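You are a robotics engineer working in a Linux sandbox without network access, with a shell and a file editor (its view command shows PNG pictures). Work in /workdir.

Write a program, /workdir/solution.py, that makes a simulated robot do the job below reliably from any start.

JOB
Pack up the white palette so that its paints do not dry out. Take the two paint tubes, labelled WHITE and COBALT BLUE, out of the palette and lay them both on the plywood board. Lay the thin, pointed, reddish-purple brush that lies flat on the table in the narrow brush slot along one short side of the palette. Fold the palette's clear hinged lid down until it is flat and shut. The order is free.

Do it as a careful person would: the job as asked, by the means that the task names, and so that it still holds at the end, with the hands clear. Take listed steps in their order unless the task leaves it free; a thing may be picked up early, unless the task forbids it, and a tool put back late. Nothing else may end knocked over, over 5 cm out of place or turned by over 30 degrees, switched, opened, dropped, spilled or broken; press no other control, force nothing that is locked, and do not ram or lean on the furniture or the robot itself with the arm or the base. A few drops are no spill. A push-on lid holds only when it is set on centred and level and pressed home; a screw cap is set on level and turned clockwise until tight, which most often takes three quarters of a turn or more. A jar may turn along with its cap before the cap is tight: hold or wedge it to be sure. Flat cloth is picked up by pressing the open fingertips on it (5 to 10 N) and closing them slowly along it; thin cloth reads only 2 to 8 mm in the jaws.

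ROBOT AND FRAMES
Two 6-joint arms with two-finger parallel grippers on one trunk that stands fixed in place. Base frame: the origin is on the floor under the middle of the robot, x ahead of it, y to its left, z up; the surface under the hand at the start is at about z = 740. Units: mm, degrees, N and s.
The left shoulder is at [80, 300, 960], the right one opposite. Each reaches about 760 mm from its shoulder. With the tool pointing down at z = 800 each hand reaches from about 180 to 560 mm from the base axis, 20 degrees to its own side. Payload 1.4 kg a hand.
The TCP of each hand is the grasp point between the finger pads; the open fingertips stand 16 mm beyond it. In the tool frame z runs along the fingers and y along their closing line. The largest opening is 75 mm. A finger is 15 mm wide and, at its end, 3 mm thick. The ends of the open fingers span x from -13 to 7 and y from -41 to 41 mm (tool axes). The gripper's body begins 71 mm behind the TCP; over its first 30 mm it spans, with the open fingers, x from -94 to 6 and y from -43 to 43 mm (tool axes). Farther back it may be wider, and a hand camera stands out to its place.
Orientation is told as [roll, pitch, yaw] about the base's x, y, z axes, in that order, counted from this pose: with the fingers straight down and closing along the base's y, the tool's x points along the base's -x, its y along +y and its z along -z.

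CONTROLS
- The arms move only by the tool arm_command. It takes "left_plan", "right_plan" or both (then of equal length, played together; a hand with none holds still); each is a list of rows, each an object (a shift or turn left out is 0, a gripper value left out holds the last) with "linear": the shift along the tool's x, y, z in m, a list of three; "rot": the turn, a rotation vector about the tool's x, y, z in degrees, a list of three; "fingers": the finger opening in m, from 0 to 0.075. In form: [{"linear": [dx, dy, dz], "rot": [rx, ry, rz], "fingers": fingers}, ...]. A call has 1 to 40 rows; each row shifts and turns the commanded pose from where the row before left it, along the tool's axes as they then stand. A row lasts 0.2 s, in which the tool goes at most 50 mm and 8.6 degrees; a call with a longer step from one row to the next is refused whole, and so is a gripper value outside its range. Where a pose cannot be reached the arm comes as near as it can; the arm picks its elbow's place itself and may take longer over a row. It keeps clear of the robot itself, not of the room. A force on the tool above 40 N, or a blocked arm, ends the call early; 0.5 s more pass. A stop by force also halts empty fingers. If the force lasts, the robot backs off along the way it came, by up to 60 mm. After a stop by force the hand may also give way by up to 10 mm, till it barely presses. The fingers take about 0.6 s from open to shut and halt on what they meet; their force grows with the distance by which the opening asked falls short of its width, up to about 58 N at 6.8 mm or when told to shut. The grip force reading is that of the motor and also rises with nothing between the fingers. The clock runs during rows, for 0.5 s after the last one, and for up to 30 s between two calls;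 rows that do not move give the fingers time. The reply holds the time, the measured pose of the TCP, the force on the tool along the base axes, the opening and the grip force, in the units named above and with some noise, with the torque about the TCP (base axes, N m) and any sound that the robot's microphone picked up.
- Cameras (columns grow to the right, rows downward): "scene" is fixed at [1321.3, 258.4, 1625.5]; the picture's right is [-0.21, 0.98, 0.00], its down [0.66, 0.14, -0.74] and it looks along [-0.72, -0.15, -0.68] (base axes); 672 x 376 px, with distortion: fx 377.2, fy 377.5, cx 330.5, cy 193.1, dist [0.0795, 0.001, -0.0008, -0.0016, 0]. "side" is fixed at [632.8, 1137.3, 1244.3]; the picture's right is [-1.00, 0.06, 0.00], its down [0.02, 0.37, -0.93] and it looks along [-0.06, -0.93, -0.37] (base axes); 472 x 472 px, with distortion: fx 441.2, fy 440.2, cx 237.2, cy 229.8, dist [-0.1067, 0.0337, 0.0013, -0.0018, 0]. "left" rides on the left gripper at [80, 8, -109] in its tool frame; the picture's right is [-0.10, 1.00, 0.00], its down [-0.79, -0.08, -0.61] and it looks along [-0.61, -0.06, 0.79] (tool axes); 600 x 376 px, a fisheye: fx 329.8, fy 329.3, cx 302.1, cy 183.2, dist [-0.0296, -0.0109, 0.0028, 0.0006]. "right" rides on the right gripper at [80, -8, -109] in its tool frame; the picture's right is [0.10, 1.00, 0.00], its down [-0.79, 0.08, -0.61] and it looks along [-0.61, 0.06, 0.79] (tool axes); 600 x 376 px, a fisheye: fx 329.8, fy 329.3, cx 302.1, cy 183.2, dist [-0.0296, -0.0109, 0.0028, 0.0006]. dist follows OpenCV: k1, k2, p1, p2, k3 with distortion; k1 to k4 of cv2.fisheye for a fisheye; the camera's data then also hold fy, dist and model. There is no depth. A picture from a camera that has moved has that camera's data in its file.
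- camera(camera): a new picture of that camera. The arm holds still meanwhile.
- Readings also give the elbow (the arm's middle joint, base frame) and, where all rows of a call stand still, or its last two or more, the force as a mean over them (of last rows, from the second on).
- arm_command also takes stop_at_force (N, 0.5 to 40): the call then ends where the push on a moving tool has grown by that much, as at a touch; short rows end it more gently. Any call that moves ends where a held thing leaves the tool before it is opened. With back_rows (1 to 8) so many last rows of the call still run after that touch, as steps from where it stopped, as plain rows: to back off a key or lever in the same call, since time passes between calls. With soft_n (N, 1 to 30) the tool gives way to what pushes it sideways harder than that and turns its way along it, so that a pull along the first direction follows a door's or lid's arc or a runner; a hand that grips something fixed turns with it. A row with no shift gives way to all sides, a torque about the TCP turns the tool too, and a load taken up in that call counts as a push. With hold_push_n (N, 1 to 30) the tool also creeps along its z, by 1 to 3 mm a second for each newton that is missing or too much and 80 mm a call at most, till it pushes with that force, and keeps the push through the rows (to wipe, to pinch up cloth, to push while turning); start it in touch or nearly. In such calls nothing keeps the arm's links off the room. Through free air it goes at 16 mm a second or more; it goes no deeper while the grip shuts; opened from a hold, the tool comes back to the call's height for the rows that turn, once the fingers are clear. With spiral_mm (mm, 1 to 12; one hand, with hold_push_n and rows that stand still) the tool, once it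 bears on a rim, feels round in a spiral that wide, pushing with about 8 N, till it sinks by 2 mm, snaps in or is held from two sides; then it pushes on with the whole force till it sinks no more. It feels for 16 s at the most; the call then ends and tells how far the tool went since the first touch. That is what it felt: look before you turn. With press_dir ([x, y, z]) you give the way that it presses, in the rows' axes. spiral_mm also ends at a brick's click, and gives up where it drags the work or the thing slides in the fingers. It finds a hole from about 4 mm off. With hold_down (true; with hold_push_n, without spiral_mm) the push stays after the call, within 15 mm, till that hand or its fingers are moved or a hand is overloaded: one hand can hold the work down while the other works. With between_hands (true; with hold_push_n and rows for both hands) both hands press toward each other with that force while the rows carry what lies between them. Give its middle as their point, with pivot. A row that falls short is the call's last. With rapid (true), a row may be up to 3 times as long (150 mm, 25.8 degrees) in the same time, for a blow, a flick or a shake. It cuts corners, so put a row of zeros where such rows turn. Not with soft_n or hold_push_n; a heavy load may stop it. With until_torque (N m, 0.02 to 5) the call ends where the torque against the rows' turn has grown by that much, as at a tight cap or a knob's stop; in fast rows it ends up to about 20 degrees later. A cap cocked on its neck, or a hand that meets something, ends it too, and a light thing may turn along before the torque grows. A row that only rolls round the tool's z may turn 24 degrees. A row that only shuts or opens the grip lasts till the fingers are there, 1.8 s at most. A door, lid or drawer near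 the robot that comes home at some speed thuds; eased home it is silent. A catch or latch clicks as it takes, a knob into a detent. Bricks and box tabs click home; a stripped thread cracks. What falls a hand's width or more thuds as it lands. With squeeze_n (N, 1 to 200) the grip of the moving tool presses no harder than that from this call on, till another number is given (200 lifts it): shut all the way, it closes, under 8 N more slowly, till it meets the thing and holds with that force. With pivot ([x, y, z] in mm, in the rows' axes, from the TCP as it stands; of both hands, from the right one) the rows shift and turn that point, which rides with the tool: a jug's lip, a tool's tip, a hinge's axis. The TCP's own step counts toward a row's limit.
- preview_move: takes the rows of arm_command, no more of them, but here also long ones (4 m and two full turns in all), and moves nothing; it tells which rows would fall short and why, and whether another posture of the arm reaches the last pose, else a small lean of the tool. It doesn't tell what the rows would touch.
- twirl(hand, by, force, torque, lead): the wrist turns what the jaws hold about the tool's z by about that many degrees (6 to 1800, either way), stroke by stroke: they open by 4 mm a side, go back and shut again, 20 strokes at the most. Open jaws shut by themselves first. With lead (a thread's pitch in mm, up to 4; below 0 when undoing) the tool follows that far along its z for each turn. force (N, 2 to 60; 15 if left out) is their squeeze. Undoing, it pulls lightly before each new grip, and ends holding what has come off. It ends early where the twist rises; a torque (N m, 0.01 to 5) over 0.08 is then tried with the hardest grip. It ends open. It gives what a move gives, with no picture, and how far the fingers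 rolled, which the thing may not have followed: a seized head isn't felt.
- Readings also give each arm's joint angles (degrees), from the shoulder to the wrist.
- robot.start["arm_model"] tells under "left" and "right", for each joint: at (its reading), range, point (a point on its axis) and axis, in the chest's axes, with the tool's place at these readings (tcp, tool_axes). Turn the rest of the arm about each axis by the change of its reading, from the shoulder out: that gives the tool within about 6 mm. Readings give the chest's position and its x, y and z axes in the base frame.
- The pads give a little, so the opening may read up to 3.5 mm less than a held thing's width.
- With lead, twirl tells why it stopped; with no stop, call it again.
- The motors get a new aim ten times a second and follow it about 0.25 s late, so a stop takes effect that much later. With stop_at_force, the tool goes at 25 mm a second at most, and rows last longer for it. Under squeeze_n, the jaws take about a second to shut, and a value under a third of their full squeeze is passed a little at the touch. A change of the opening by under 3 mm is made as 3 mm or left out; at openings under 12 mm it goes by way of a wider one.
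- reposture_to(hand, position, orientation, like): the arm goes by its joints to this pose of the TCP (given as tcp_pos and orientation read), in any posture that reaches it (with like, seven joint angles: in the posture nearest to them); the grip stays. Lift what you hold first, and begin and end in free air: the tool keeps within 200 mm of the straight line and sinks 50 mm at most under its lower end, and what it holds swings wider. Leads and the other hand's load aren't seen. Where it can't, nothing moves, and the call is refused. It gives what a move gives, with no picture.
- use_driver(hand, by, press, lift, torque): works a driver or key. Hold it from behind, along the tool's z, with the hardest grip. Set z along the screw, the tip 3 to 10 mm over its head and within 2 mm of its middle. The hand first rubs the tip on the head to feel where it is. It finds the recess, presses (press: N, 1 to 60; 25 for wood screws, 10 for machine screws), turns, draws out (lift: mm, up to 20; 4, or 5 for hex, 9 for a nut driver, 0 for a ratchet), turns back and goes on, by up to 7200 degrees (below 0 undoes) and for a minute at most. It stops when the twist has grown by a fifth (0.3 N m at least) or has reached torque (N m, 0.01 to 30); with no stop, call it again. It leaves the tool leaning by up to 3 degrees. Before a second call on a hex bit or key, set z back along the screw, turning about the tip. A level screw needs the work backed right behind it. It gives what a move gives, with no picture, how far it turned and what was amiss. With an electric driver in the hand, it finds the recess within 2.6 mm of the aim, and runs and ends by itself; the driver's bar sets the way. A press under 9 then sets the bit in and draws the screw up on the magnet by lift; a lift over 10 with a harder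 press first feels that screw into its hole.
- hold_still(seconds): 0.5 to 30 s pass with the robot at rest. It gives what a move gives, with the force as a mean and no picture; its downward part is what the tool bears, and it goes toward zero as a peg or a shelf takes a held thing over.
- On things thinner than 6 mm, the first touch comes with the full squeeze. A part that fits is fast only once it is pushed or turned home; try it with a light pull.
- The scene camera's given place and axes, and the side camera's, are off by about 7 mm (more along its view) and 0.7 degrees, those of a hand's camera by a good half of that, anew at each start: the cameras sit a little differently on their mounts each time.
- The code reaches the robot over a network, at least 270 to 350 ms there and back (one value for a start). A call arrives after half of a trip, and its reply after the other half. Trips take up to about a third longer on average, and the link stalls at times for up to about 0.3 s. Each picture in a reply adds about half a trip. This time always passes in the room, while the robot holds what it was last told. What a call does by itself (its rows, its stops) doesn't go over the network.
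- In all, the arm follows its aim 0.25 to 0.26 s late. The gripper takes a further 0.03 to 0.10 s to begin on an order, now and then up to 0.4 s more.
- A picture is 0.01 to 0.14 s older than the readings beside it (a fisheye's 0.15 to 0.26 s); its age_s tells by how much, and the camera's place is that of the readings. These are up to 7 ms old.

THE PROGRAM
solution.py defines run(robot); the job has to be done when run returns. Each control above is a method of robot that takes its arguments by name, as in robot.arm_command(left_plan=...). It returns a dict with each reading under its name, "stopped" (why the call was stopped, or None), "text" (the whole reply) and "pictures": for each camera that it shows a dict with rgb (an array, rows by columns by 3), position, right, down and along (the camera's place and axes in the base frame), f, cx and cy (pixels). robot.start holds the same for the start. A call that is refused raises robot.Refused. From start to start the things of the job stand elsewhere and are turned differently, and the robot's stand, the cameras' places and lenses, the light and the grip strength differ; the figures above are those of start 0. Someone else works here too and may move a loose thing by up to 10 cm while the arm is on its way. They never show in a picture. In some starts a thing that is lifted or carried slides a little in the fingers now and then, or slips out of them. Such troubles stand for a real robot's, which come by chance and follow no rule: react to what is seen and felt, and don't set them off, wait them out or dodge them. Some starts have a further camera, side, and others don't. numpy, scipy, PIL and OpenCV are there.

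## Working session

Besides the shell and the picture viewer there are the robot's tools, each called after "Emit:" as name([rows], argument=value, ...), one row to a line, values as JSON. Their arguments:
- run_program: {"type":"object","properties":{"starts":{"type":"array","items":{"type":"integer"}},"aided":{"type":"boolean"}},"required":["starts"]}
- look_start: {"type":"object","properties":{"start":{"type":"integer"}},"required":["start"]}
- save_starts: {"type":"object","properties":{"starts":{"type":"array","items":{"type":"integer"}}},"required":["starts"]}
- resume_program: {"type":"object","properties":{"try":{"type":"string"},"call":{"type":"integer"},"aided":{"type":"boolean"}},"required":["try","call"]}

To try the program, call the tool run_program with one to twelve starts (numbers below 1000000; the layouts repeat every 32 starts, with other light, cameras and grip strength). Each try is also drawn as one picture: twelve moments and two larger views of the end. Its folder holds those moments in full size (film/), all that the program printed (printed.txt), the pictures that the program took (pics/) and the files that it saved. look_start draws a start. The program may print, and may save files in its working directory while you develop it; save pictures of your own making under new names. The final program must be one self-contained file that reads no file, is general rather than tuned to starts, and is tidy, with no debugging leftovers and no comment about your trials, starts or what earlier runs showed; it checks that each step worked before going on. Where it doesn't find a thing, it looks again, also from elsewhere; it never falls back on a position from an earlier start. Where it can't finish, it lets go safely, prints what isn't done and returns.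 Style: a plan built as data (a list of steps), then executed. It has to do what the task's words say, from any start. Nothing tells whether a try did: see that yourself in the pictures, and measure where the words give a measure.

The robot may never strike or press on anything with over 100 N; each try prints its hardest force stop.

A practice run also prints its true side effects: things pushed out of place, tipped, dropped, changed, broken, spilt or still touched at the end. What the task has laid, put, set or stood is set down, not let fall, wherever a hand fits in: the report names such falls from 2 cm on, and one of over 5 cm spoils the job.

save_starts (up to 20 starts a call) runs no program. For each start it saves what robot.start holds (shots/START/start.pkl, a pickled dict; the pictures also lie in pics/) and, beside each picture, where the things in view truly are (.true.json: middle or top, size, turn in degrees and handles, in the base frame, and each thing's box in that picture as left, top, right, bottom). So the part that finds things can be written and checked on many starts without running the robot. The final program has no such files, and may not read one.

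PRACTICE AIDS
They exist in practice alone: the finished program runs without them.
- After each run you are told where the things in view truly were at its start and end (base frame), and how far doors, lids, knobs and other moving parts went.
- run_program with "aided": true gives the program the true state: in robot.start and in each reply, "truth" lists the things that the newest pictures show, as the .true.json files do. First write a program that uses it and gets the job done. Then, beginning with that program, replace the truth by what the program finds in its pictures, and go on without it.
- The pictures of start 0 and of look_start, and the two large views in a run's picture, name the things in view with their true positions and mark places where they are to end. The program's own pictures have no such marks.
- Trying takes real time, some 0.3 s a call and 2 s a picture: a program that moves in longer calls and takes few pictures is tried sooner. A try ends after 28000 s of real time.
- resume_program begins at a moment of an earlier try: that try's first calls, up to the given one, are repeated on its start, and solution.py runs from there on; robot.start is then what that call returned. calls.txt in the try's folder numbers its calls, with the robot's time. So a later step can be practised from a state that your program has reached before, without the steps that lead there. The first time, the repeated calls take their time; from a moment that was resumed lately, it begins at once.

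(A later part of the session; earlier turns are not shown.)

```bash
cd /workdir/dev && cat p2_world.py
```

```text
# ---------------------------------------------------------------- landmarks and calibration

LANDMARKS = ("palette", "board")
OUTLINE, FOOT, DETAIL = range(3)


def palette_edges(eye):
    """Edges seen from `eye`: points, direction, the way from bright to dark, and the kind."""
    for points, along, normal in sides(PALETTE_HALF, 7, 16):
        rim = points - RIM_INSET * normal + [0, 0, RIM_HEIGHT]
        across = np.cross(along, eye - rim[0])
        across /= np.linalg.norm(across)
        wall_shows = (eye - points[0]) @ normal > 0.1 * eye[2]
        yield rim + RIM_RADIUS * across, along, across, DETAIL if wall_shows else OUTLINE
        yield rim - RIM_RADIUS * across, along, -across, DETAIL
        if wall_shows and normal[1] > -0.5:  # the hinge hides the foot on its side
            yield points - FOOT_INSET * normal, along, normal, FOOT
    for x, sign in zip(DIVIDER_X, (-1, 1)):
        points = np.linspace([x, -84, DIVIDER_HEIGHT], [x, 84, DIVIDER_HEIGHT], 25)
        yield points, [0, 1, 0], [sign, 0, 0], DETAIL


def board_edges():
    for points, along, normal in sides(BOARD_HALF, 10, 8):
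        yield points + [0, 0, BOARD_HEIGHT], along, normal, OUTLINE


def border(half, grow, z):
    return np.concatenate([points + grow * normal + [0, 0, z] for points, _, normal in sides(half, 24, 10)])


def pattern(view, name):
    """The images and probes by which the palette or the board is known; see `sweep`."""
    colour = view.colour
    warmth = (colour[..., 0] - colour[..., 2]) / (colour[..., 0] + 0.1)
    bright = ramp(colour.mean(2), 1.4, 2.1)
    if name == "board":
        probes = [("wood", border(BOARD_HALF, -10, BOARD_HEIGHT), 0.7),
                  ("wood", border(BOARD_HALF / 2, 0, BOARD_HEIGHT), 0.3),
                  ("wood", border(BOARD_HALF, 12, BOARD_HEIGHT), -1)]
        return {"wood": bright * ramp(warmth, 0.05, 0.18) - 0.4}, probes
    pale = bright * ramp(np.ptp(colour, axis=2) / (colour.max(2) + 0.1), 0.3, 0.18) - 0.4
    coolness = (colour[..., 2] - colour[..., 0]) / (colour[..., 2] + 0.5)
    probes = [("pale", border(PALETTE_HALF, -4, RIM_HEIGHT), 1),
              ("pale", border(PALETTE_HALF, 8, RIM_HEIGHT), -0.6),
              ("pale", border(PALETTE_HALF, 8, 0), -0.6),
              ("pale", np.r_[BLUE_PAINT, WARM_PAINT], -0.4),
              ("blue", BLUE_PAINT, 0.3), ("warm", WARM_PAINT, 0.2)]
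    return {"pale": pale, "warm": bright * ramp(warmth, 0.25, 0.5), "blue": ramp(coolness, 0.1, 0.4)}, probes


def spot_landmark(view, name, area):
    """The likeliest place of the palette or the board: (score, x, y, heading)."""
    headings, cell = (np.arange(0, 180, 4), 6) if name == "board" else (np.arange(-60, 61, 4), 4)
    return next(sweep(view, *pattern(view, name), area, headings, cell))


def nudged(camera, change):
    return pose(turn(change[:3]) @ camera[:3, :3], camera[:3, 3] + change[3:6])


def landmark_pose(name, place):
    """A place is x, y, heading and the tilt about a long foot edge, as when a thing lies under it."""
    foot = np.array([0, -(PALETTE_HALF if name == "palette" else BOARD_HALF)[1], 0])
    tilt = turn([place[3], 0, 0])
    return flat_pose(*place[:3]) @ pose(tilt, foot - tilt @ foot)


class EdgeFit:
    """Fits the landmarks' edges to a picture.

    `change` holds the camera's turn and shift and the change of each landmark's place; `prior` is
    its covariance before the fit and `spread` after it. `seen` tells for each landmark how many
    outline points were in view and which share of them lay on an edge. `doubtful` names the
    landmarks that fit badly, as a whole or along one side.
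    """

    def __init__(self, view, places, prior, change, reach):
        self.view, self.places, self.change = view, places, change.copy()
        self.image = view.colour.mean(2)
        stiffness = np.linalg.inv(prior)
        for radius in [r for r in (36, 24, 14, 8, 5, 3, 3) if r <= reach]:
            self.lay_out()
            pixels, normals, offsets, found, visible = self.search(radius)
            scale = max(0.7, radius / 4)
            slopes = np.stack([((self.pixels(self.change + step) - pixels) * normals).sum(1) * 100
                               for step in 0.01 * np.eye(14)], 1)
            for _ in range(6):
                errors = ((self.pixels(self.change) - pixels) * normals).sum(1) - offsets
                weights = found / (1 + (errors / scale) ** 2) / (2 * scale) ** 2
                information = slopes.T @ (slopes * weights[:, None]) + stiffness
                self.change -= np.linalg.solve(information, slopes.T @ (weights * errors) + stiffness @ self.change)
        self.spread = np.linalg.inv(information)
        hits = found & (np.abs(errors) < 1.5)
        self.score = hits.sum() - 0.3 * (visible & ~hits).sum() - self.change @ stiffness @ self.change
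        self.seen, self.doubtful = {}, []
        for index, name in enumerate(LANDMARKS):
            outline = visible & (self.owner == index) & (self.kind == OUTLINE)
            self.seen[name] = count, share = outline.sum(), hits[outline].sum() / max(1, outline.sum())
            shown, met = np.bincount(self.edge[outline]), np.bincount(self.edge[outline], hits[outline])
            if count >= 20 and (share < 0.7 or ((shown >= 10) & (met < 0.3 * shown)).any()):
                self.doubtful.append(name)

    def frames(self, change):
        return [landmark_pose(*item) for item in zip(LANDMARKS, self.places + change[6:].reshape(2, 4))]

    def lay_out(self):
        eye = carry(inverse(self.frames(self.change)[0]), nudged(self.view.pose, self.change)[:3, 3])
        edges = [(*edge, 0) for edge in palette_edges(eye)] + [(*edge, 1) for edge in board_edges()]
        points, *traits = zip(*edges)
        self.points = np.concatenate(points)
        counts = [len(part) for part in points]
        self.edge = np.repeat(np.arange(len(edges)), counts)
        self.along, self.across, self.kind, self.owner = (np.repeat(trait, counts, 0) for trait in traits)

    def pixels(self, change, offset=0.0):
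        points = self.points + offset
        placed = [carry(frame, points[self.owner == i]) for i, frame in enumerate(self.frames(change))]
        return self.view.project(np.concatenate(placed), nudged(self.view.pose, change))

    def search(self, radius):
        """Look across each edge for the steepest fall from bright to dark."""
        pixels = self.pixels(self.change)
        normals = (self.pixels(self.change, self.along) - pixels)[:, ::-1] * [-1, 1]
        normals *= np.sign(((self.pixels(self.change, self.across) - pixels) * normals).sum(1))[:, None]
        normals /= np.linalg.norm(normals, axis=1)[:, None] + 1e-9
        steps = np.arange(-radius - 1.5, radius + 1.6, 0.5)
        lines = pixels[:, None] + steps[:, None] * normals[:, None]
        profile, free = sample(self.image, lines), sample(self.view.free, lines) > 0.99
        on_table = (self.kind == FOOT) | ((self.kind == OUTLINE) & (radius > 3))
        profile = np.where(on_table[:, None], np.clip(profile, 0.9, 1.8), profile)
        fall = (profile[:, :-4] - profile[:, 4:]) * (free[:, :-4] & free[:, 4:])
        best = np.argmax(fall[:, 1:-1] * (1 - 0.3 * (steps[3:-3] / radius) ** 2), 1) + 1
        before, peak, after = (fall[np.arange(len(best)), best + i] for i in (-1, 0, 1))
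        visible = free[:, len(steps) // 2 - 4] & free[:, len(steps) // 2 + 4]
        found = visible & (peak >= np.maximum(before, after)) & (np.minimum(before, after) > 0)
        found &= np.where(self.kind == DETAIL, (peak > 0.08) & (radius <= 5), peak > 0.14)
        offsets = steps[best + 2] + 0.25 * (before - after) / np.minimum(before - 2 * peak + after, -1e-6)
        return pixels, normals, np.where(found, offsets, 0), found, visible


class World:
    """A Kalman filter over the landmarks' places and the errors of both arms.

    An arm's errors are six joint offsets, a shift of its base, a shift of its tool, and a turn and
    a shift of its camera on the mount.
    """

    PLACE = {"palette": slice(0, 4), "board": slice(4, 8)}
    ERRORS = {"left": slice(8, 26), "right": slice(26, 44)}
    ARM_DOUBT = [0.7, 0.5, 1.0, 2.5, 2.5, 2.5, 8, 8, 3, 5, 5, 3, 0.5, 0.5, 0.5, 4, 3, 4]

    def __init__(self, start):
        self.chains = {hand: Chain(start, hand) for hand in HANDS}
        self.mounts = {hand: inverse(read_pose(start, hand)) @ View(start["pictures"][hand]).pose
                       for hand in HANDS}
        self.state = np.zeros(44)
        self.spread = np.diag(np.square([1, 1, 1, 0.5, 1, 1, 1, 0.01] + 2 * self.ARM_DOUBT))
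        self.random = np.random.default_rng(0)
        for hand, chain in self.chains.items():
            # Whatever the single errors are, together they leave the TCP within some millimetres.
            slopes = self.slopes(lambda state: self.true_pose(hand, chain.home, state)[:3, 3])
            self.observe(slopes, np.zeros(3), 5.0)

    def frame(self, name):
        return landmark_pose(name, self.state[self.PLACE[name]])

    def true_pose(self, hand, angles, state=None):
        errors = (self.state if state is None else state)[self.ERRORS[hand]]
        frame = self.chains[hand].forward(angles + errors[:6])
        return shifted(frame, errors[6:9] + frame[:3, :3] @ errors[9:12])

    def angles_for(self, hand, goal, near=None, **margin):
        """The joint readings at which the tool truly stands at `goal`, and the miss."""
        errors, chain = self.state[self.ERRORS[hand]], self.chains[hand]
        goal = shifted(goal, -errors[6:9] - goal[:3, :3] @ errors[9:12])
        return chain.solve(goal, near, offsets=errors[:6], **margin)

    def mount(self, hand, state=None):
        errors, mount = (self.state if state is None else state)[self.ERRORS[hand]], self.mounts[hand]
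        return pose(turn(errors[12:15]) @ mount[:3, :3], mount[:3, 3] + errors[15:18])

    def slopes(self, function):
        value = function(self.state)
        return np.stack([(function(self.state + step) - value) * 100 for step in 0.01 * np.eye(44)], 1)

    def observe(self, slopes, surprise, noise):
        expected = slopes @ self.spread @ slopes.T + noise ** 2 * np.eye(len(surprise))
        gain = self.spread @ slopes.T @ np.linalg.inv(expected)
        self.state += gain @ surprise
        self.spread -= gain @ expected @ gain.T

    def loosen(self, name, shift, angle, tilt=0.0):
        """Allow for a landmark having moved."""
        part = self.PLACE[name]
        self.spread[part, part] += np.diag(np.square([shift, shift, angle, tilt]))

    def put(self, name, place):
        """Start a landmark anew from a rough x, y and heading."""
        self.state[self.PLACE[name]][:3] = place
        self.loosen(name, 30, 4)

    def level_palette(self):
        """Take it as known that nothing lies under the palette."""
        tilt = abs(self.state[3])
        self.state[3] = self.spread[3, :] = self.spread[:, 3] = 0
        self.loosen("palette", 3 * tilt, tilt, 0.01)

    def register(self, view, angles=None, gap=None):
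        """Find where the camera truly stood for this view, and learn from that."""
        hand = view.hand

        def camera(state):
            return self.true_pose(hand, angles, state) @ self.mount(hand, state) if hand else view.pose

        def local(state):
            frame = camera(state)
            return np.r_[turn_of(frame @ inverse(view.pose)), frame[:3, 3], state[:8]]

        if hand:
            view.pose = camera(self.state)
            view.hide_hand(self.mount(hand), gap)
        for name in LANDMARKS:
            self.loosen(name, 0.6, 0.12)
        slopes = self.slopes(local)
        wobble = [0.3] * 3 + [1.0] * 3 if hand else [0.7] * 3 + [9.0] * 3
        prior = slopes @ self.spread @ slopes.T + np.diag(np.square(wobble + [0] * 8))
        fit, moved = self.best_fit(view, prior)
        view.seen = fit.seen
        if not any(count * share >= 18 and share >= 0.45 for count, share in fit.seen.values()):
            return
        self.spread[:8, :8] += moved[6:, 6:]
        gain = self.spread @ slopes.T @ np.linalg.inv(prior + moved)
        self.state += gain @ fit.change
        self.spread -= gain @ (prior + moved - fit.spread) @ gain.T
        view.pose = nudged(view.pose, fit.change)

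    def guesses(self, view, prior):
        """Changes to begin a fit from, each with how far to search: none, then those that suit the colours."""
        if np.trace(prior[:3, :3]) < 4:
            yield np.zeros(14), 8
            yield np.zeros(14), 24
        changes = self.random.multivariate_normal(np.zeros(6), 1.5 * prior[:6, :6] + np.eye(6), 2500)
        cameras = [nudged(view.pose, change) for change in changes]
        scores = np.zeros(len(changes))
        for name in LANDMARKS:
            images, probes = pattern(view, name)
            for key, points, weight in probes:
                pixels = np.array([view.project(carry(self.frame(name), points), camera) for camera in cameras])
                scores += weight * sample(images[key] * view.free, pixels).mean(1)
        for change, reach in itertools.product(changes[np.argsort(-scores)[:5]], (8, 24)):
            yield np.r_[change, np.zeros(8)], reach

    def best_fit(self, view, prior):
        """The best fit, and what had to be added to the prior for a landmark that was moved."""
        places, still = self.state[:8].reshape(2, 4).copy(), np.zeros((14, 14))
        if not view.hand:
            return EdgeFit(view, places, prior, np.zeros(14), 5), still
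        best = None
        for change, reach in self.guesses(view, prior):
            fit = EdgeFit(view, places, prior, change, reach)
            if best is None or fit.score > best.score:
                best = fit
            if not best.doubtful:
                return best, still
        result = best, still
        for name in best.doubtful:
            index = LANDMARKS.index(name)
            part = slice(6 + 4 * index, 9 + 4 * index)
            moved, jump = still.copy(), np.zeros(14)
            moved[part, part] = np.diag(np.square([60, 60, 20]))
            jump[part] = np.array(spot_landmark(view, name, around(self.frame(name), 140))[1:]) - places[index, :3]
            jump[part.stop - 1] = wrapped(2 * jump[part.stop - 1]) / 2
            for change, reach in ((np.zeros(14), 36), (jump, 14)):
                fit = EdgeFit(view, places, prior + moved, change, reach)
                if fit.score > result[0].score + 15 and name not in fit.doubtful and fit.seen[name][0] >= 20:
                    result = fit, moved
        return result

    def learn_fingertips(self, view, gap):
        """Place the camera on its mount by the open fingertips, seen against a bright ground."""
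        corners = (FINGER_CORNER + [0, gap / 2, 0]) * [[1, -1, 1], [1, 1, 1]]

        def expected(state):
            return view.project(corners, self.mount(view.hand, state)).ravel()

        found = [fingertip_pixel(view, pixel) for pixel in expected(self.state).reshape(2, 2)]
        if any(pixel is None for pixel in found):
            return False
        surprise = np.ravel(found) - expected(self.state)
        if abs(surprise[1] - surprise[3]) > 6:
            return False
        self.observe(self.slopes(expected), surprise, 0.6)
        return True


def fingertip_pixel(view, near):
    """The top of the dark wedge that rises into a window round `near`; None if there is none."""
    left, top = np.rint(near).astype(int) - 32
    window = view.rgb[top:top + 72, left:left + 64].max(2)
    window = cv2.resize(window, None, fx=4, fy=4, interpolation=cv2.INTER_LINEAR)
    finger, ground = np.percentile(window[-40:], 15), np.percentile(window[:160], 60)
    if ground < 1.8 * finger + 10:
        return None
    _, labels = cv2.connectedComponents((window < 0.58 * finger + 0.42 * ground).astype(np.uint8))
    if not labels[-1].any():
        return None
    wedge = labels == np.bincount(labels[-1][labels[-1] > 0]).argmax()
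    widths = wedge.sum(1) / 4
    tip = np.argmax(widths >= 2)
    if not 8 < tip < len(widths) - 64 or not 8 < widths[tip + 32] < 19 or widths[tip + 12] > 12:
        return None
    if (np.maximum.accumulate(widths) - widths)[tip:tip + 64].max() > 1:
        return None
    column = np.nonzero(wedge[tip:tip + 8])[1].mean()
    return np.array([left, top]) + (np.array([column, tip]) + 0.5) / 4 - 0.5
```

```bash
cd /workdir/dev && cat p3_find.py p4_arm.py
```

```text
# ---------------------------------------------------------------- tubes and brush

# A thing's frame lies in its middle, with x toward the tube's cap or the brush's bristles.
TUBE_SHAPE = np.array([[-56, 19.5, 0.5], [-10, 16.5, 7.5], [38, 13, 13], [49, 9, 9], [61.5, 9, 9]])  # x, half y, half z
TUBE_RISE, TUBE_PITCH = 8.0, 8.0
BRUSH_HALF, BRUSH_RISE, FERRULE_X = 95.5, 4.0, 42.0


@dataclass
class Sighting:
    score: float
    frame: np.ndarray
    name: str


def rod_pose(x, y, z, heading, pitch=0.0):
    return pose(turn([0, 0, heading]) @ turn([0, -pitch, 0]), [x, y, z])


def unit(vectors):
    return vectors / np.linalg.norm(vectors, axis=-1, keepdims=True)


def grid(xs, ys=(0,), zs=(0,)):
    return np.array(list(itertools.product(xs, ys, zs)), float)


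def climb(score, start, steps):
    """The place of the nearest peak of `score`."""
    simplex = np.r_[[start], start + np.diag(steps)]
    options = {"initial_simplex": simplex, "xatol": 0.1, "fatol": 1e-3, "maxfev": 60 * len(start)}
    return minimize(lambda place: -score(place), start, method="Nelder-Mead", options=options).x


class TubeFinder:
    """Finds pale, lettered things with the outline of a tube."""

    def __init__(self, view):
        self.view = view
        low, high = view.colour.min(2), view.colour.max(2)
        tint = 1 - low / (high + 1e-3)
        self.pale = ramp(low, 1.1, 1.7) * ramp(tint, 0.28, 0.12)
        self.white = ramp(low, 1.1, 2.8) * ramp(tint, 0.26, 0.04)
        self.blue = ramp(1 - view.colour[..., :2].max(2) / (high + 1e-3), 0.25, 0.45) * ramp(high, 0.8, 1.4)

    def candidates(self, area, floor, count):
        z = floor + TUBE_RISE
        flanks = np.r_[grid((-45, -30, -15), (-24, 24), (z - 4,)), grid((5, 20, 35), (-20, 20), (z + 4,)),
                       grid((55,), (-15, 15), (z + 8,))]
        probes = [("pale", grid((-45, -30, -15, 0), (-11, 0, 11), (z,)), 0.5),
                  ("label", grid((15, 30), (-7, 0, 7), (z + 8,)), 0.3),
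                  ("pale", grid((52, 58), (-3, 3), (z + 8,)), 0.3),
                  ("pale", flanks[flanks[:, 1] > 0], -0.3), ("pale", flanks[flanks[:, 1] < 0], -0.3),
                  ("pale", grid((-64, -70), (-10, 0, 10), (z - 8,)), -0.25),
                  ("pale", grid((76, 82), (-4, 4), (z + 8,)), -0.15)]
        images = {"pale": self.white - 0.4, "label": np.maximum(self.white, self.blue) - 0.4}
        return itertools.islice(sweep(self.view, images, probes, area, np.arange(-180, 180, 8), 3), count)

    def outline(self, frame):
        """The two flanks, the crimp and the cap, each as points and the outline's direction there."""
        eye = carry(inverse(frame), self.view.pose[:3, 3])
        up = eye * [0, 1, 1] / np.hypot(*eye[1:])
        across = np.cross(up, [1, 0, 0])

        def flank(xs, side):
            wide, high = (np.interp(xs, TUBE_SHAPE[:, 0], TUBE_SHAPE[:, i]) for i in (1, 2))
            return grid(xs) + side * np.hypot(wide * across[1], high * across[2])[:, None] * across

        arc = np.radians(np.linspace(20, 160, 6))[:, None]
        face = [61.5, 0, 0] + 9 * (np.cos(arc) * across - np.sign(eye[0] - 61.5) * np.sin(arc) * up)
        body = np.linspace(-54, 38, 17)
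        return [flank(body, 1), flank(body, -1), grid((-56,), np.linspace(-17, 17, 8)),
                np.r_[flank([50, 55, 60], 1), face, flank([60, 55, 50], -1)]]

    def edges(self, frame):
        """How clear each part of the outline is, from 0 to 1; a hidden part counts as unclear."""
        parts = self.outline(frame)
        corners = self.view.project(carry(frame, np.concatenate(parts)))
        normals = np.diff(corners, axis=0)[:, ::-1] * [-1, 1]
        normals *= 1.5 / (np.linalg.norm(normals, axis=1)[:, None] + 1e-9)
        pixels = (corners[1:] + corners[:-1]) / 2 + np.multiply.outer([1, -1], normals)
        one, other = np.log(sample(self.view.colour, pixels) + 0.5)
        step = np.abs((one - other).mean(1)) + 1.5 * np.ptp(one - other, axis=1)
        clear = np.where(sample(self.view.free, pixels).min(0) > 0.99, step / (step + 0.25), 0.3)
        ends = np.cumsum([len(part) for part in parts])
        return np.array([clear[end - len(part):end - 1].mean() for part, end in zip(parts, ends)])

    def on_top(self, image, frame, xs):
        points = grid(xs, np.linspace(-0.6, 0.6, 13), (0.8,))
        for i in (1, 2):
            points[:, i] *= np.interp(points[:, 0], TUBE_SHAPE[:, 0], TUBE_SHAPE[:, i])
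        points = carry(frame, points)
        values = self.view.read(image, points)[self.view.read(self.view.free, points) > 0.99]
        return values if len(values) else np.zeros(1)

    def judge(self, frame):
        edges = self.edges(frame)
        band = self.on_top(self.blue, frame, range(16, 31, 2)).mean()
        letters = self.on_top(self.view.grey, frame, range(-48, -5, 2))
        ink = 1 - np.percentile(letters, 8) / (np.percentile(letters, 80) + 1e-3)
        marks = [self.on_top(self.pale, frame, range(-48, 8, 4)).mean(), self.on_top(self.pale, frame, (53, 58)).mean(),
                 max(band, self.on_top(self.pale, frame, range(16, 31, 2)).mean()), 0.2 + 0.8 * ramp(ink, 0.05, 0.2)]
        score = np.exp(np.log(np.r_[ramp(edges, 0.2, 0.62), marks] + 1e-3).mean())
        return Sighting(score, frame, "blue tube" if band > 0.4 else "white tube")

    def refine(self, start, floor):
        """Fit the outline of a tube that lies near `start`, about `floor` above the table."""
        def frame(place):
            x, y, heading, lift = place
            return rod_pose(x, y, TABLE + floor + TUBE_RISE + lift, heading, TUBE_PITCH + lift)

        def score(place):
            return self.edges(frame(place)) @ [0.3, 0.3, 0.15, 0.25] - 0.001 * (place[3] - 0.5) ** 2

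        return self.judge(frame(climb(score, np.r_[start[:2, 3], heading_of(start[:3, 0]), 0.5], [2, 2, 3, 1])))

    def find(self, area, floor, count=12):
        """Sightings of tubes, best first."""
        found = [self.refine(flat_pose(*place), floor) for _, *place in self.candidates(area, floor, count)]
        return sorted(found, key=lambda sighting: -sighting.score)


@dataclass
class Trace:
    """A brush as one picture shows it: rays along the handle, `whole` if they run up to the ferrule."""
    score: float
    eye: np.ndarray
    rays: np.ndarray
    whole: bool

    def misses(self, frame):
        normals = unit(np.cross(frame[:3, 0], self.rays))
        ferrule = carry(frame, [FERRULE_X, 0, 0]) - self.eye
        along = self.whole * np.cross(normals[-1], self.rays[-1]) @ ferrule
        return np.r_[normals @ ferrule * np.sqrt(6 / len(normals)), along]


def fit_brush(traces, frame, level=True):
    """The brush's pose that suits the traces; a `level` brush keeps the height and pitch of `frame`."""
    start = np.r_[frame[:3, 3], heading_of(frame[:3, 0]), np.degrees(np.arcsin(frame[2, 0]))]
    hold = np.array([0.01, 0.01, 20 if level else 0.02, 0.01, 20 if level else 0.02])

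    def misses(place):
        return np.concatenate([trace.misses(rod_pose(*place)) for trace in traces] + [hold * (place - start)])

    return rod_pose(*least_squares(misses, start).x)


class BrushFinder:
    """Finds the purple handle with the brass ferrule at its end."""

    def __init__(self, view):
        self.view = view
        red, green, blue = np.moveaxis(view.colour, 2, 0)
        self.purple = ramp((red - green) / (red + green + 0.3), 0.06, 0.4)
        self.purple *= ramp((blue - green) / (np.abs(red - green) + 0.1), 0.0, 0.15)
        self.brass = ramp((green - blue) / (green + blue + 0.3), 0.03, 0.25) * ramp(red - green, -0.05, 0.05)

    def candidates(self, area, floor, count):
        z, handle = (floor + BRUSH_RISE,), np.linspace(-88, 36, 14)
        probes = [("purple", grid(handle, (0,), z), 1), ("purple", grid(handle[::2], (-10, 10), z), -1),
                  ("purple", grid((-112, -104, 50, 58, 66), (0,), z), -0.3),
                  ("brass", grid((48, 57, 66), (0,), z), 0.2), ("brass", grid((52, 62), (-10, 10), z), -0.2)]
        images = {"purple": self.purple, "brass": self.brass}
        return itertools.islice(sweep(self.view, images, probes, area, np.arange(-180, 180, 3), 3), count)

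    def trace(self, frame):
        """Follow the handle where it lies near `frame`; None if it does not."""
        eye, xs = self.view.pose[:3, 3], np.arange(-140, 90, 0.5)
        across = unit(np.cross(frame[:3, 0], eye - frame[:3, 3]))
        points = carry(frame, grid(xs))[:, None] + np.arange(-10, 10.1, 0.5)[:, None] * across
        free = self.view.read(self.view.free, points) > 0.99
        purple = self.view.read(self.purple, points) * free
        free = free[:, 11:-11].all(1)
        depth = purple[:, 8:-8].max(1) - np.maximum(purple[:, 0], purple[:, -1])
        full = np.sort(depth)[-60]
        rows = np.nonzero(free & (depth > max(0.45 * full, 0.05)))[0]
        gaps = np.nonzero(np.diff(np.cumsum(free)[rows]) > 24)[0]
        rows = max(np.split(rows, gaps + 1), key=len)
        if len(rows) < 40:
            return None
        rays = unit((points[rows] * purple[rows, :, None]).sum(1) / purple[rows].sum(1)[:, None] - eye)
        expected = free & (xs > -BRUSH_HALF) & (xs < FERRULE_X)
        overlap = expected[rows].sum() / max(expected.sum() + (~expected[rows]).sum(), 100)
        return Trace(overlap * min(1.0, 0.4 + full), eye, rays, free[rows[-1] + 1:][:10].sum() == 10)

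    def refine(self, frame):
        for _ in range(3):
            trace = self.trace(frame)
            if trace is None:
                return Sighting(0.0, frame, "brush")
            frame = fit_brush([trace], frame)
        return Sighting(trace.score, frame, "brush")

    def ferrule(self, frame):
        """How much brass shows where the frame has the ferrule, unlike the ground beside it."""
        points = carry(frame, grid(range(46, 68, 2), (-1, 0, 1, -9, 9))).reshape(-1, 5, 3)
        brass, free = self.view.read(self.brass, points), self.view.read(self.view.free, points)[:, 1]
        colour = np.log(self.view.read(self.view.colour, points) + 0.5)
        unlike = np.abs(colour[:, 3:] - colour[:, 1:2]).max(2).min(1)
        return np.mean(free * brass[:, :3].mean(1) * ramp(unlike, 0.03, 0.15))

    def slide(self, frame):
        """How far a held brush lies ahead of `frame`, by where its handle ends; 0 if that is hidden."""
        xs = FERRULE_X + np.arange(-35, 35, 0.5)
        across = unit(np.cross(frame[:3, 0], self.view.pose[:3, 3] - frame[:3, 3]))
        points = carry(frame, grid(xs))[:, None] + np.arange(-5, 5.1, 0.5)[:, None] * across
        purple = self.view.read(self.purple, points).max(1)
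        fall = np.correlate(purple, np.repeat([1, -1], 12) / 12, "valid")
        return xs[fall.argmax() + 12] - FERRULE_X if fall.max() > 0.25 else 0.0

    def find(self, area, floor, count=3):
        """Sightings of a brush that lies about `floor` above the table, best first."""
        found = []
        for _, x, y, heading in self.candidates(area, floor, count):
            frame = self.refine(rod_pose(x, y, TABLE + floor + BRUSH_RISE, heading)).frame
            for start in (frame, frame @ flat_pose(FERRULE_X - BRUSH_HALF, 0, 180, 0)):
                item = self.refine(start)
                found.append(replace(item, score=item.score * (0.4 + 0.6 * ramp(self.ferrule(item.frame), 0.05, 0.4))))
        return sorted(found, key=lambda sighting: -sighting.score)
# ---------------------------------------------------------------- arms

def between(start, goal, shift, angle):
    """Poses on the straight way from start to goal, at most `shift` and `angle` apart."""
    step = inverse(start) @ goal
    rotation = turn_of(step)
    count = int(max(np.linalg.norm(step[:3, 3]) / shift, np.linalg.norm(rotation) / angle)) + 1
    return [start @ pose(turn(rotation * part), step[:3, 3] * part) for part in np.arange(1, count + 1) / count]


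class Arm:
    """Moves one hand to true poses.

    `wanted` are the joint readings that the arm is to have, and `lead` is how far the command runs
    ahead of them, against friction or in order to press. `aim` is the pose last commanded.
    """

    LAG = np.array([0.2, 0.7, 0.45, 0.3, 0.4, 0.27])  # how far friction holds each joint back
    STIFFNESS = np.array([1400, 1400, 1400, 250, 250, 250])  # N mm for each degree
    STILL = {"linear": [0, 0, 0]}

    def __init__(self, robot, world, hand, sounds):
        self.robot, self.world, self.hand, self.sounds = robot, world, hand, sounds
        self.chain = world.chains[hand]
        self.reply = robot.start
        self.take_stock()

    @property
    def gap(self):
        return self.reply[self.hand + "_finger_gap"]

    @property
    def push(self):
        """How hard the hand bears down."""
        return self.reply.get(self.hand + "_mean force", self.reply[self.hand + "_force"])[2]

    def take_stock(self):
        self.aim, self.wanted, self.lead = read_pose(self.reply, self.hand), self.angles(), np.zeros(6)

    def angles(self, frame=None):
        near = np.array(self.reply[self.hand + "_joint angles"])[JOINTS]
        return self.chain.solve(read_pose(self.reply, self.hand) if frame is None else frame, near, margin=-1)[0]

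    def where(self):
        return self.world.true_pose(self.hand, self.angles())

    def bearing(self, point):
        return heading_of(point - self.chain.points[0])

    def reaches(self, goal, bend=16):
        """Whether the arm gets there with its elbow still bent by `bend`."""
        return self.world.angles_for(self.hand, goal, margin=(5, 5, bend, 4, 6, 6))[1] < 0.5

    def angles_for(self, goal, near=None):
        angles, miss = self.world.angles_for(self.hand, goal, near)
        if miss > 15:
            raise Setback(f"the way is out of the {self.hand} arm's reach")
        return angles

    def look(self):
        view = View(self.listen(self.robot.camera(camera=self.hand))["pictures"][self.hand], self.hand)
        self.world.register(view, self.angles(view.pose @ inverse(self.world.mounts[self.hand])), self.gap)
        return view

    def listen(self, reply):
        self.sounds += [line for line in reply["text"].splitlines() if line.startswith("heard")]
        return reply

    def send(self, rows, **options):
        """Run the rows; returns why they were cut short, if they were."""
        try:
            self.reply = self.listen(self.robot.arm_command(**{self.hand + "_plan": rows}, **options))
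        except self.robot.Refused as refusal:
            raise Setback(f"the {self.hand} arm refused a move: {refusal}")
        return self.reply["stopped"] or ("out of reach" if "out of reach" in self.reply["text"] else None)

    def play(self, commands, rest=1):
        """Command the postures, one for each row."""
        aims = [self.aim]
        for command in commands:
            aims += between(aims[-1], self.chain.forward(command), 48, 8.3)
        aims += aims[-1:] * rest
        for first in range(0, len(aims) - 1, 40):
            part = aims[first:first + 41]
            steps = [inverse(one) @ other for one, other in zip(part, part[1:])]
            trouble = self.send([{"linear": (step[:3, 3] / 1000).tolist(), "rot": turn_of(step).tolist()}
                                 for step in steps])
            self.aim = part[-1]
            if trouble:
                self.send([self.STILL])
                self.take_stock()
                raise Setback(f"the {self.hand} arm stopped: {trouble}")

    def fingers(self, gap, rest=1, **options):
        self.send([{"fingers": float(np.clip(gap, 0, 75)) / 1000}] + [self.STILL] * rest, **options)

    def follow(self, postures, speed, rest=1):
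        """Run through the postures at `speed` mm a second, starting and ending softly."""
        postures = np.array([self.wanted] + postures)
        frames = [self.chain.forward(angles) for angles in postures]
        steps = [inverse(one) @ other for one, other in zip(frames, frames[1:])]
        rows = np.max([[np.linalg.norm(step[:3, 3]) / (0.2 * speed) for step in steps],
                       [np.linalg.norm(turn_of(step)) / 6 for step in steps],
                       np.abs(np.diff(postures[:, :3], axis=0)).max(1) * 25 / speed], axis=0)
        clock = np.r_[0, np.cumsum(rows + 1e-6)]
        count = int(clock[-1]) + 3
        pace = np.minimum(3, np.minimum(np.arange(count) + 1, count - np.arange(count)))
        commands = []
        for time in np.cumsum(pace) / pace.sum() * clock[-1]:
            angles = np.array([np.interp(time, clock, joint) for joint in postures.T])
            step, self.wanted = angles - self.wanted, angles
            self.lead += (self.LAG * np.sign(step) - self.lead) * np.minimum(1, np.abs(step) / 0.15)
            commands.append(angles + self.lead)
        self.play(commands, rest)

    def glide(self, *goals, speed=60, rest=1):
        """Go along straight lines through the goals."""
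        start, postures = self.world.true_pose(self.hand, self.wanted), [self.wanted]
        for goal in goals:
            for frame in between(start, goal, 20, 6):
                postures.append(self.angles_for(frame, postures[-1]))
            start = goal
        self.follow(postures[1:], speed, rest)

    def travel(self, goal, clear=TABLE + 80, speed=160):
        """Rise to the height `clear`, swing by the joints to above the goal, and come down on it."""
        def raised(angles):
            frame = self.world.true_pose(self.hand, angles)
            return self.world.angles_for(self.hand, at_height(frame, max(frame[2, 3], clear)), angles)[0]

        last = self.angles_for(goal)
        first, above = raised(self.wanted), raised(last)
        swing = np.linspace(first, above, int(np.abs(above - first).max() / 5) + 2)
        self.follow([raised(angles) for angles in swing] + [last], speed, rest=4)

    def settle(self, goal, tolerance=1.0, tries=4):
        """Work off what the soft joints leave of a move; returns the shift that is still missing."""
        self.wanted, command = self.angles_for(goal, self.wanted), self.wanted + self.lead
        for attempt in range(tries + 1):
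            self.lead = command - self.wanted
            missing = goal[:3, 3] - self.where()[:3, 3]
            if attempt == tries or (np.hypot(*missing[:2]) < tolerance and abs(missing[2]) < 2.5 * tolerance):
                return missing
            angles = self.angles()
            way = np.sign(self.wanted - angles)
            stretch = way * np.clip(way * (command - angles), 0.7 * self.LAG, 2.5 * self.LAG)
            before, command = command, np.where(np.abs(self.wanted - angles) > 0.06, self.wanted + stretch, command)
            self.play(np.linspace(before, command, 4)[1:])

    def bear(self, force):
        """Bear straight down with about `force` newtons; returns the height of the fingertips."""
        before, self.wanted = self.wanted + self.lead, self.angles()
        frame, points, axes = self.chain.links(self.wanted)
        self.lead = np.cross(axes, carry(frame, FINGERTIPS) - points) @ [0, 0, -force] / self.STIFFNESS
        self.play(np.linspace(before, self.wanted + self.lead, 3)[1:], rest=2)
        return carry(self.where(), FINGERTIPS)[2]
```

```bash
cd /workdir/dev && sed -n 1,290p p5_job.py
```

```text
# ---------------------------------------------------------------- the job

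@dataclass(frozen=True)
class Handling:
    """How one kind of thing is handled."""
    holds: tuple  # places along it for the fingers, the best first
    rise: float  # of its axis over what it lies on
    dip: float  # how far the fingertips reach below its axis
    opening: float
    squeeze: float
    widths: tuple  # the least and the greatest opening that can mean a hold
    height: float  # of its underside over the table while it is carried over the palette


BRUSH = Handling((0, -15, 18, -30, 34), BRUSH_RISE, dip=3.5, opening=24, squeeze=25, widths=(2, 11), height=47)
TUBE = Handling((14, 24, 2), TUBE_RISE, dip=8, opening=42, squeeze=15, widths=(14, 38), height=52)


@dataclass(frozen=True)
class Grip:
    """The hand's heading, lean and roll, and the place along the thing where it holds it."""
    hold: float
    heading: float
    lean: float
    roll: float

    def on(self, thing, handling):
        point = carry(thing, [self.hold, 0, 0]) + turn([0, 0, self.heading]) @ turn([self.roll, 0, 0]) @ [-3, 0, -handling.dip]
        return tool_pose(point, self.heading, self.lean, self.roll, FINGERTIPS)


@dataclass
class Load:
    """What the left hand holds: its pose in the hand, and the hand's pose when it was taken."""
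    handling: Handling
    held: np.ndarray
    origin: np.ndarray


def backed_off(frame, distance):
    """A pose up and back from `frame`, halfway between straight up and along the fingers."""
    return shifted(frame, distance * unit([0, 0, 1] - frame[:3, 2]))


def lid_frame(palette, angle):
    """On the hinge, with y toward the lid's free edge and z through its top."""
    return palette @ pose(turn([angle, 0, 0]), HINGE)


def fouls(palette, tool, gap):
    """Whether the hand would meet the palette's walls, its open lid or the table."""
    along = np.arange(16, -50, -4)
    fingers = [[x, side * (gap / 2 + share * thickness), z] for z, thickness in zip(along, np.interp(-along, [-16, 5, 48], [3, 7.6, 24]))
               for x, side, share in itertools.product((-12, -3, 6), (-1, 1), (0, 1))]
    bulk = np.r_[grid((-94, -44, 6), (-48, 0, 48), (-71, -130)), grid((66, 94), (-20, 20), (-95, -123))]
    x, y, z = carry(inverse(palette) @ tool, fingers).T
    beyond = np.maximum(np.abs(x) - PALETTE_HALF[0], np.abs(y) - PALETTE_HALF[1])
    walls = (np.abs(beyond + RIM_INSET) < 2.5) | ((np.abs(x - np.mean(DIVIDER_X)) < 2.5) & (beyond < 0))
    low = carry(tool, bulk)[:, 2] - TABLE < np.where(outside(palette, PALETTE_HALF, carry(tool, bulk)) < 8, 39, 16)
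    lid = carry(inverse(lid_frame(palette, LID_OPEN)) @ tool, np.r_[fingers, bulk])
    return (walls & (z < DIVIDER_HEIGHT)).any() or low.any() or ((np.abs(lid[:, 0]) < 175) & (lid[:, 2] > 5)).any()


class Job:
    def __init__(self, robot):
        self.robot = robot
        self.world = World(robot.start)
        self.sounds = []
        self.left, self.right = (Arm(robot, self.world, hand, self.sounds) for hand in HANDS)
        self.located = self.calibrated = self.right_parked = self.lid_down = self.lid_latched = False
        self.brush = None  # where it was last seen or laid
        self.laid_tubes = {}  # by name, in the board's frame
        self.unchecked_spot = None  # where a tube was to be laid, until that place has been looked at
        self.load = None
        self.lost = set()  # landmarks that did not show where they should have

    @property
    def palette(self):
        return self.world.frame("palette")

    @property
    def board(self):
        return self.world.frame("board")

    # ---- looking

    def look_at(self, point, distance=300, heading=None, aside=0, slant=20):
        """Take a picture with the left hand, so that the point shows beyond the open fingers."""
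        arm, point = self.left, np.asarray(point, float)
        at = self.world.mounts[arm.hand][:3, 3] * [1, 0, 1] + turn([0, -slant, 0]) @ [0, 0, distance]
        heading = aside + (arm.bearing(point) if heading is None else heading)
        for share, bend, lean in itertools.product((0, 0.5, 1), (28, 16), range(6, 39, 4)):
            goal = tool_pose(point, heading + share * wrapped(arm.bearing(point) - heading), lean, at=at)
            if goal[2, 3] > TABLE + 65 and not fouls(self.palette, goal, 75) and arm.reaches(goal, bend):
                arm.travel(goal)
                if arm.gap < 70:
                    arm.fingers(75)
                return arm.look()
        return None

    def confirm(self, view, name):
        count, share = view.seen[name] if view else (0, 0)
        if count < 12 or share < 0.5:
            self.lost.add(name)
            raise Setback(f"the {name} is not where it was expected")

    def overviews(self):
        for camera in ("scene", "side"):
            if camera in self.robot.start["pictures"]:
                yield View(self.robot.camera(camera=camera)["pictures"][camera])
        for y in (250, 100):
            self.left.travel(tool_pose([350, y, TABLE + 280], (y - 250) / 6, 5))
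            yield self.left.look()

    def locate_landmarks(self, names=LANDMARKS):
        missing = list(names)
        for view in self.overviews():
            for name in missing.copy():
                score, *place = spot_landmark(view, name, WORK_AREA)
                if score > {"palette": 0.58, "board": 0.2}[name]:
                    self.world.put(name, place)
                    missing.remove(name)
            if not missing:
                if not view.hand:
                    self.world.register(view)
                self.located = True
                return
        raise Setback(f"the {missing[0]} is not to be seen")

    def recover(self):
        """After a setback: free the hands, and find the landmarks again that were lost from sight."""
        self.clear_hands()
        while self.lost:
            name = self.lost.pop()
            self.locate_landmarks([name])
            self.confirm(self.look_at(self.world.frame(name)[:3, 3], 340, aside=15), name)

    def calibrate(self):
        """See the left fingertips against the board; the brightest of several pictures has no specks."""
        brightest = 0
        for count, shift in enumerate(((-30, 40), (-30, -40), (20, 0), (-60, 0), (0, 70))):
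            view = self.look_at(self.board[:3, 3] + [*shift, 0], 290, slant=30)
            if view is not None:
                view.rgb = brightest = np.maximum(brightest, view.rgb)
                if count and self.world.learn_fingertips(view, self.left.gap):
                    break
        self.confirm(view, "board")
        self.calibrated = True

    @property
    def lookout(self):
        """A pose of the right hand beyond the open lid, from which its camera sees the palette."""
        return tool_pose(carry(self.palette, [-170, -270, 290]), 45, 20)

    def park_right(self):
        """Take the right hand away from the open lid, and over it to its far side."""
        arm, here = self.right, self.right.where()
        lid = lid_frame(self.palette, LID_OPEN)
        inside = carry(inverse(lid), here[:3, 3])[2] < LID_TOP
        arm.glide(shifted(here, self.palette[:3, :3] @ [0, 30 if inside else -15, 15]))
        arm.travel(self.lookout, clear=TABLE + 290)
        self.right_parked = True

    # ---- picking and placing

    def plan_grip(self, thing, handling, opening, suits=lambda grip: True):
        """The most natural grip that the left arm reaches without touching anything else."""
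        arm, options = self.left, []
        for (rank, hold), flip, skew, lean, roll in itertools.product(
                enumerate(handling.holds), (0, 180), (0, -8, 8), range(6, 39, 4), (0, -6, 6, -12, 12)):
            heading = wrapped(heading_of(thing[:3, 0]) + flip + skew)
            twist = abs(wrapped(heading - arm.bearing(thing[:3, 3]) + 15))
            cost = 5 * rank + 2.5 * abs(skew) + 1.5 * abs(roll) + abs(lean - 14) + max(0, lean - 30) + twist / 6
            if twist < 125:
                options.append((cost, Grip(hold, heading, lean, roll)))
        options.sort(key=lambda option: option[0])
        for bend, choice in ((38, options[:150]), (16, options)):
            for _, grip in choice:
                goal = grip.on(thing, handling)
                if (not fouls(self.palette, goal, opening) and arm.reaches(goal, bend)
                        and arm.reaches(shifted(goal, [0, 0, handling.height]), bend) and suits(grip)):
                    return grip
        raise Setback("there is no way to grip the thing where it lies")

    def check_hold(self):
        least, most = self.load.handling.widths
        if not least < self.left.gap < most:
            raise Setback("the thing is not in the fingers")

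    def grasp(self, thing, grip, handling, touch):
        """Go down from the hovering pose and shut the fingers, which centre the thing between them."""
        arm, goal = self.left, grip.on(thing, handling)
        near = backed_off(goal, 2 * handling.rise + 12)
        arm.glide(near)
        arm.settle(near, 1.5)
        arm.glide(goal, speed=30)
        arm.settle(goal, tries=3)
        if touch:
            arm.bear(touch)
        held = inverse(arm.where()) @ thing
        axis, side = unit(held[:3, 0] * [1, 0, 1]), [0, np.sign(held[1, 1]), 0]
        held = pose(np.array([axis, side, np.cross(axis, side)]).T, held[:3, 3] * [1, 0, 1])
        self.load = Load(handling, held, arm.where())
        arm.fingers(0, rest=3, squeeze_n=handling.squeeze)
        self.check_hold()

    def convey(self, goal, sideways=(0, 0)):
        """Bring the load to above `goal`, level and no higher than the palette's rim demands."""
        arm, handling = self.left, self.load.handling

        def lifted(tool):
            middle = (tool @ self.load.held)[:3, 3]
            height = np.interp(outside(self.palette, PALETTE_HALF, middle), [100, 180], [handling.height, 38])
            return shifted(tool, [0, 0, max(12, TABLE + height + handling.rise - middle[2])])

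        way = [lifted(tool) for tool in between(shifted(arm.where(), [*sideways, 0]), goal, 20, 6)]
        up = lifted(shifted(arm.where(), [*sideways, 0]))
        arm.glide(up, speed=45)
        arm.settle(up, 2, tries=2)
        self.check_hold()
        arm.glide(*way, speed=90, rest=3)
        self.check_hold()

    def release(self, opening):
        self.left.fingers(opening, rest=2)
        self.load = None
        here = self.left.where()
        self.left.glide(shifted(here, [0, 0, 12]), backed_off(here, 70), speed=50)

    def put_back(self):
        """Set down what is still held where it was taken from."""
        arm, origin = self.left, self.load.origin
        with suppress(Setback):
            self.check_hold()
            if np.linalg.norm((arm.where() - origin)[:2, 3]) > 20:
                self.convey(origin)
            arm.glide(origin, speed=40)
        self.release(arm.gap + 8)

    def hands_are_clear(self):
        return self.load is None and all(arm.where()[2, 3] > TABLE + 100 for arm in (self.left, self.right))

    def clear_hands(self):
        if self.load:
            self.put_back()
        for arm in (self.left, self.right):
            here = arm.where()
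            if here[2, 3] < TABLE + 110:
                arm.glide(backed_off(here, TABLE + 130 - here[2, 3]), speed=90)

    # ---- the brush

    @property
    def slot(self):
        return self.palette @ flat_pose(SLOT_X, 0, -90, PALETTE_FLOOR)

    def brush_views(self):
        """Pictures in which the brush may show, the likeliest first."""
        if self.brush is not None:
            in_slot = outside(self.slot, SLOT_HALF, self.brush[:3, 3]) < 10
            yield self.look_at(self.brush[:3, 3], 280, heading_of(self.slot[:3, 0]) if in_slot else None)
        gap = (carry(self.palette, [0, PALETTE_HALF[1], 0]) * 3 + self.board[:3, 3]) / 4
        for shift, distance in (((-20, 0), 400), ((-130, 0), 340), ((80, 0), 340), ((-80, 150), 380), ((60, 150), 380)):
            yield self.look_at(gap + [*shift, 0], distance)
        yield self.look_at(self.slot[:3, 3], 280, heading_of(self.slot[:3, 0]))
        yield self.look_at(self.palette[:3, 3], 340)

    def locate_brush(self):
        for view in filter(None, self.brush_views()):
            finder = BrushFinder(view)
            sighting = finder.find(around(view.pose, 420), 0)[0]
            for aside in (0, 30):
                if 0.2 < sighting.score < 0.6 or (sighting.score > 0.2 and np.linalg.norm((sighting.frame - finder.view.pose)[:3, 3]) > 380):
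                    finder = BrushFinder(self.look_at(carry(sighting.frame, [-27, 0, 0]), 320, aside=aside) or view)
                    sighting = finder.find(around(sighting.frame, 130), 0)[0]
            if sighting.score >= 0.6:
                return self.brush_in_space(finder, sighting.frame)
        raise Setback("the brush is not to be seen")

    def brush_in_space(self, finder, frame):
        """Give a sighting its height: that of the table or the board, or else by a second picture."""
        trace = finder.trace(frame)
        if outside(self.palette, PALETTE_HALF, carry(frame, grid((-55, 0, 55)))).min() > 0:
            on_board = np.mean(outside(self.board, BOARD_HALF, carry(frame, grid((-55, 0, 55)))) < 0)
            return fit_brush([trace], shifted(frame, [0, 0, BOARD_HEIGHT * on_board]))
        seen_along = heading_of((frame - finder.view.pose)[:3, 3])
        for aside in (30, -30, 55):
            view = self.look_at(frame[:3, 3], 260, seen_along, aside)
            if view is not None:
                other = BrushFinder(view)
```

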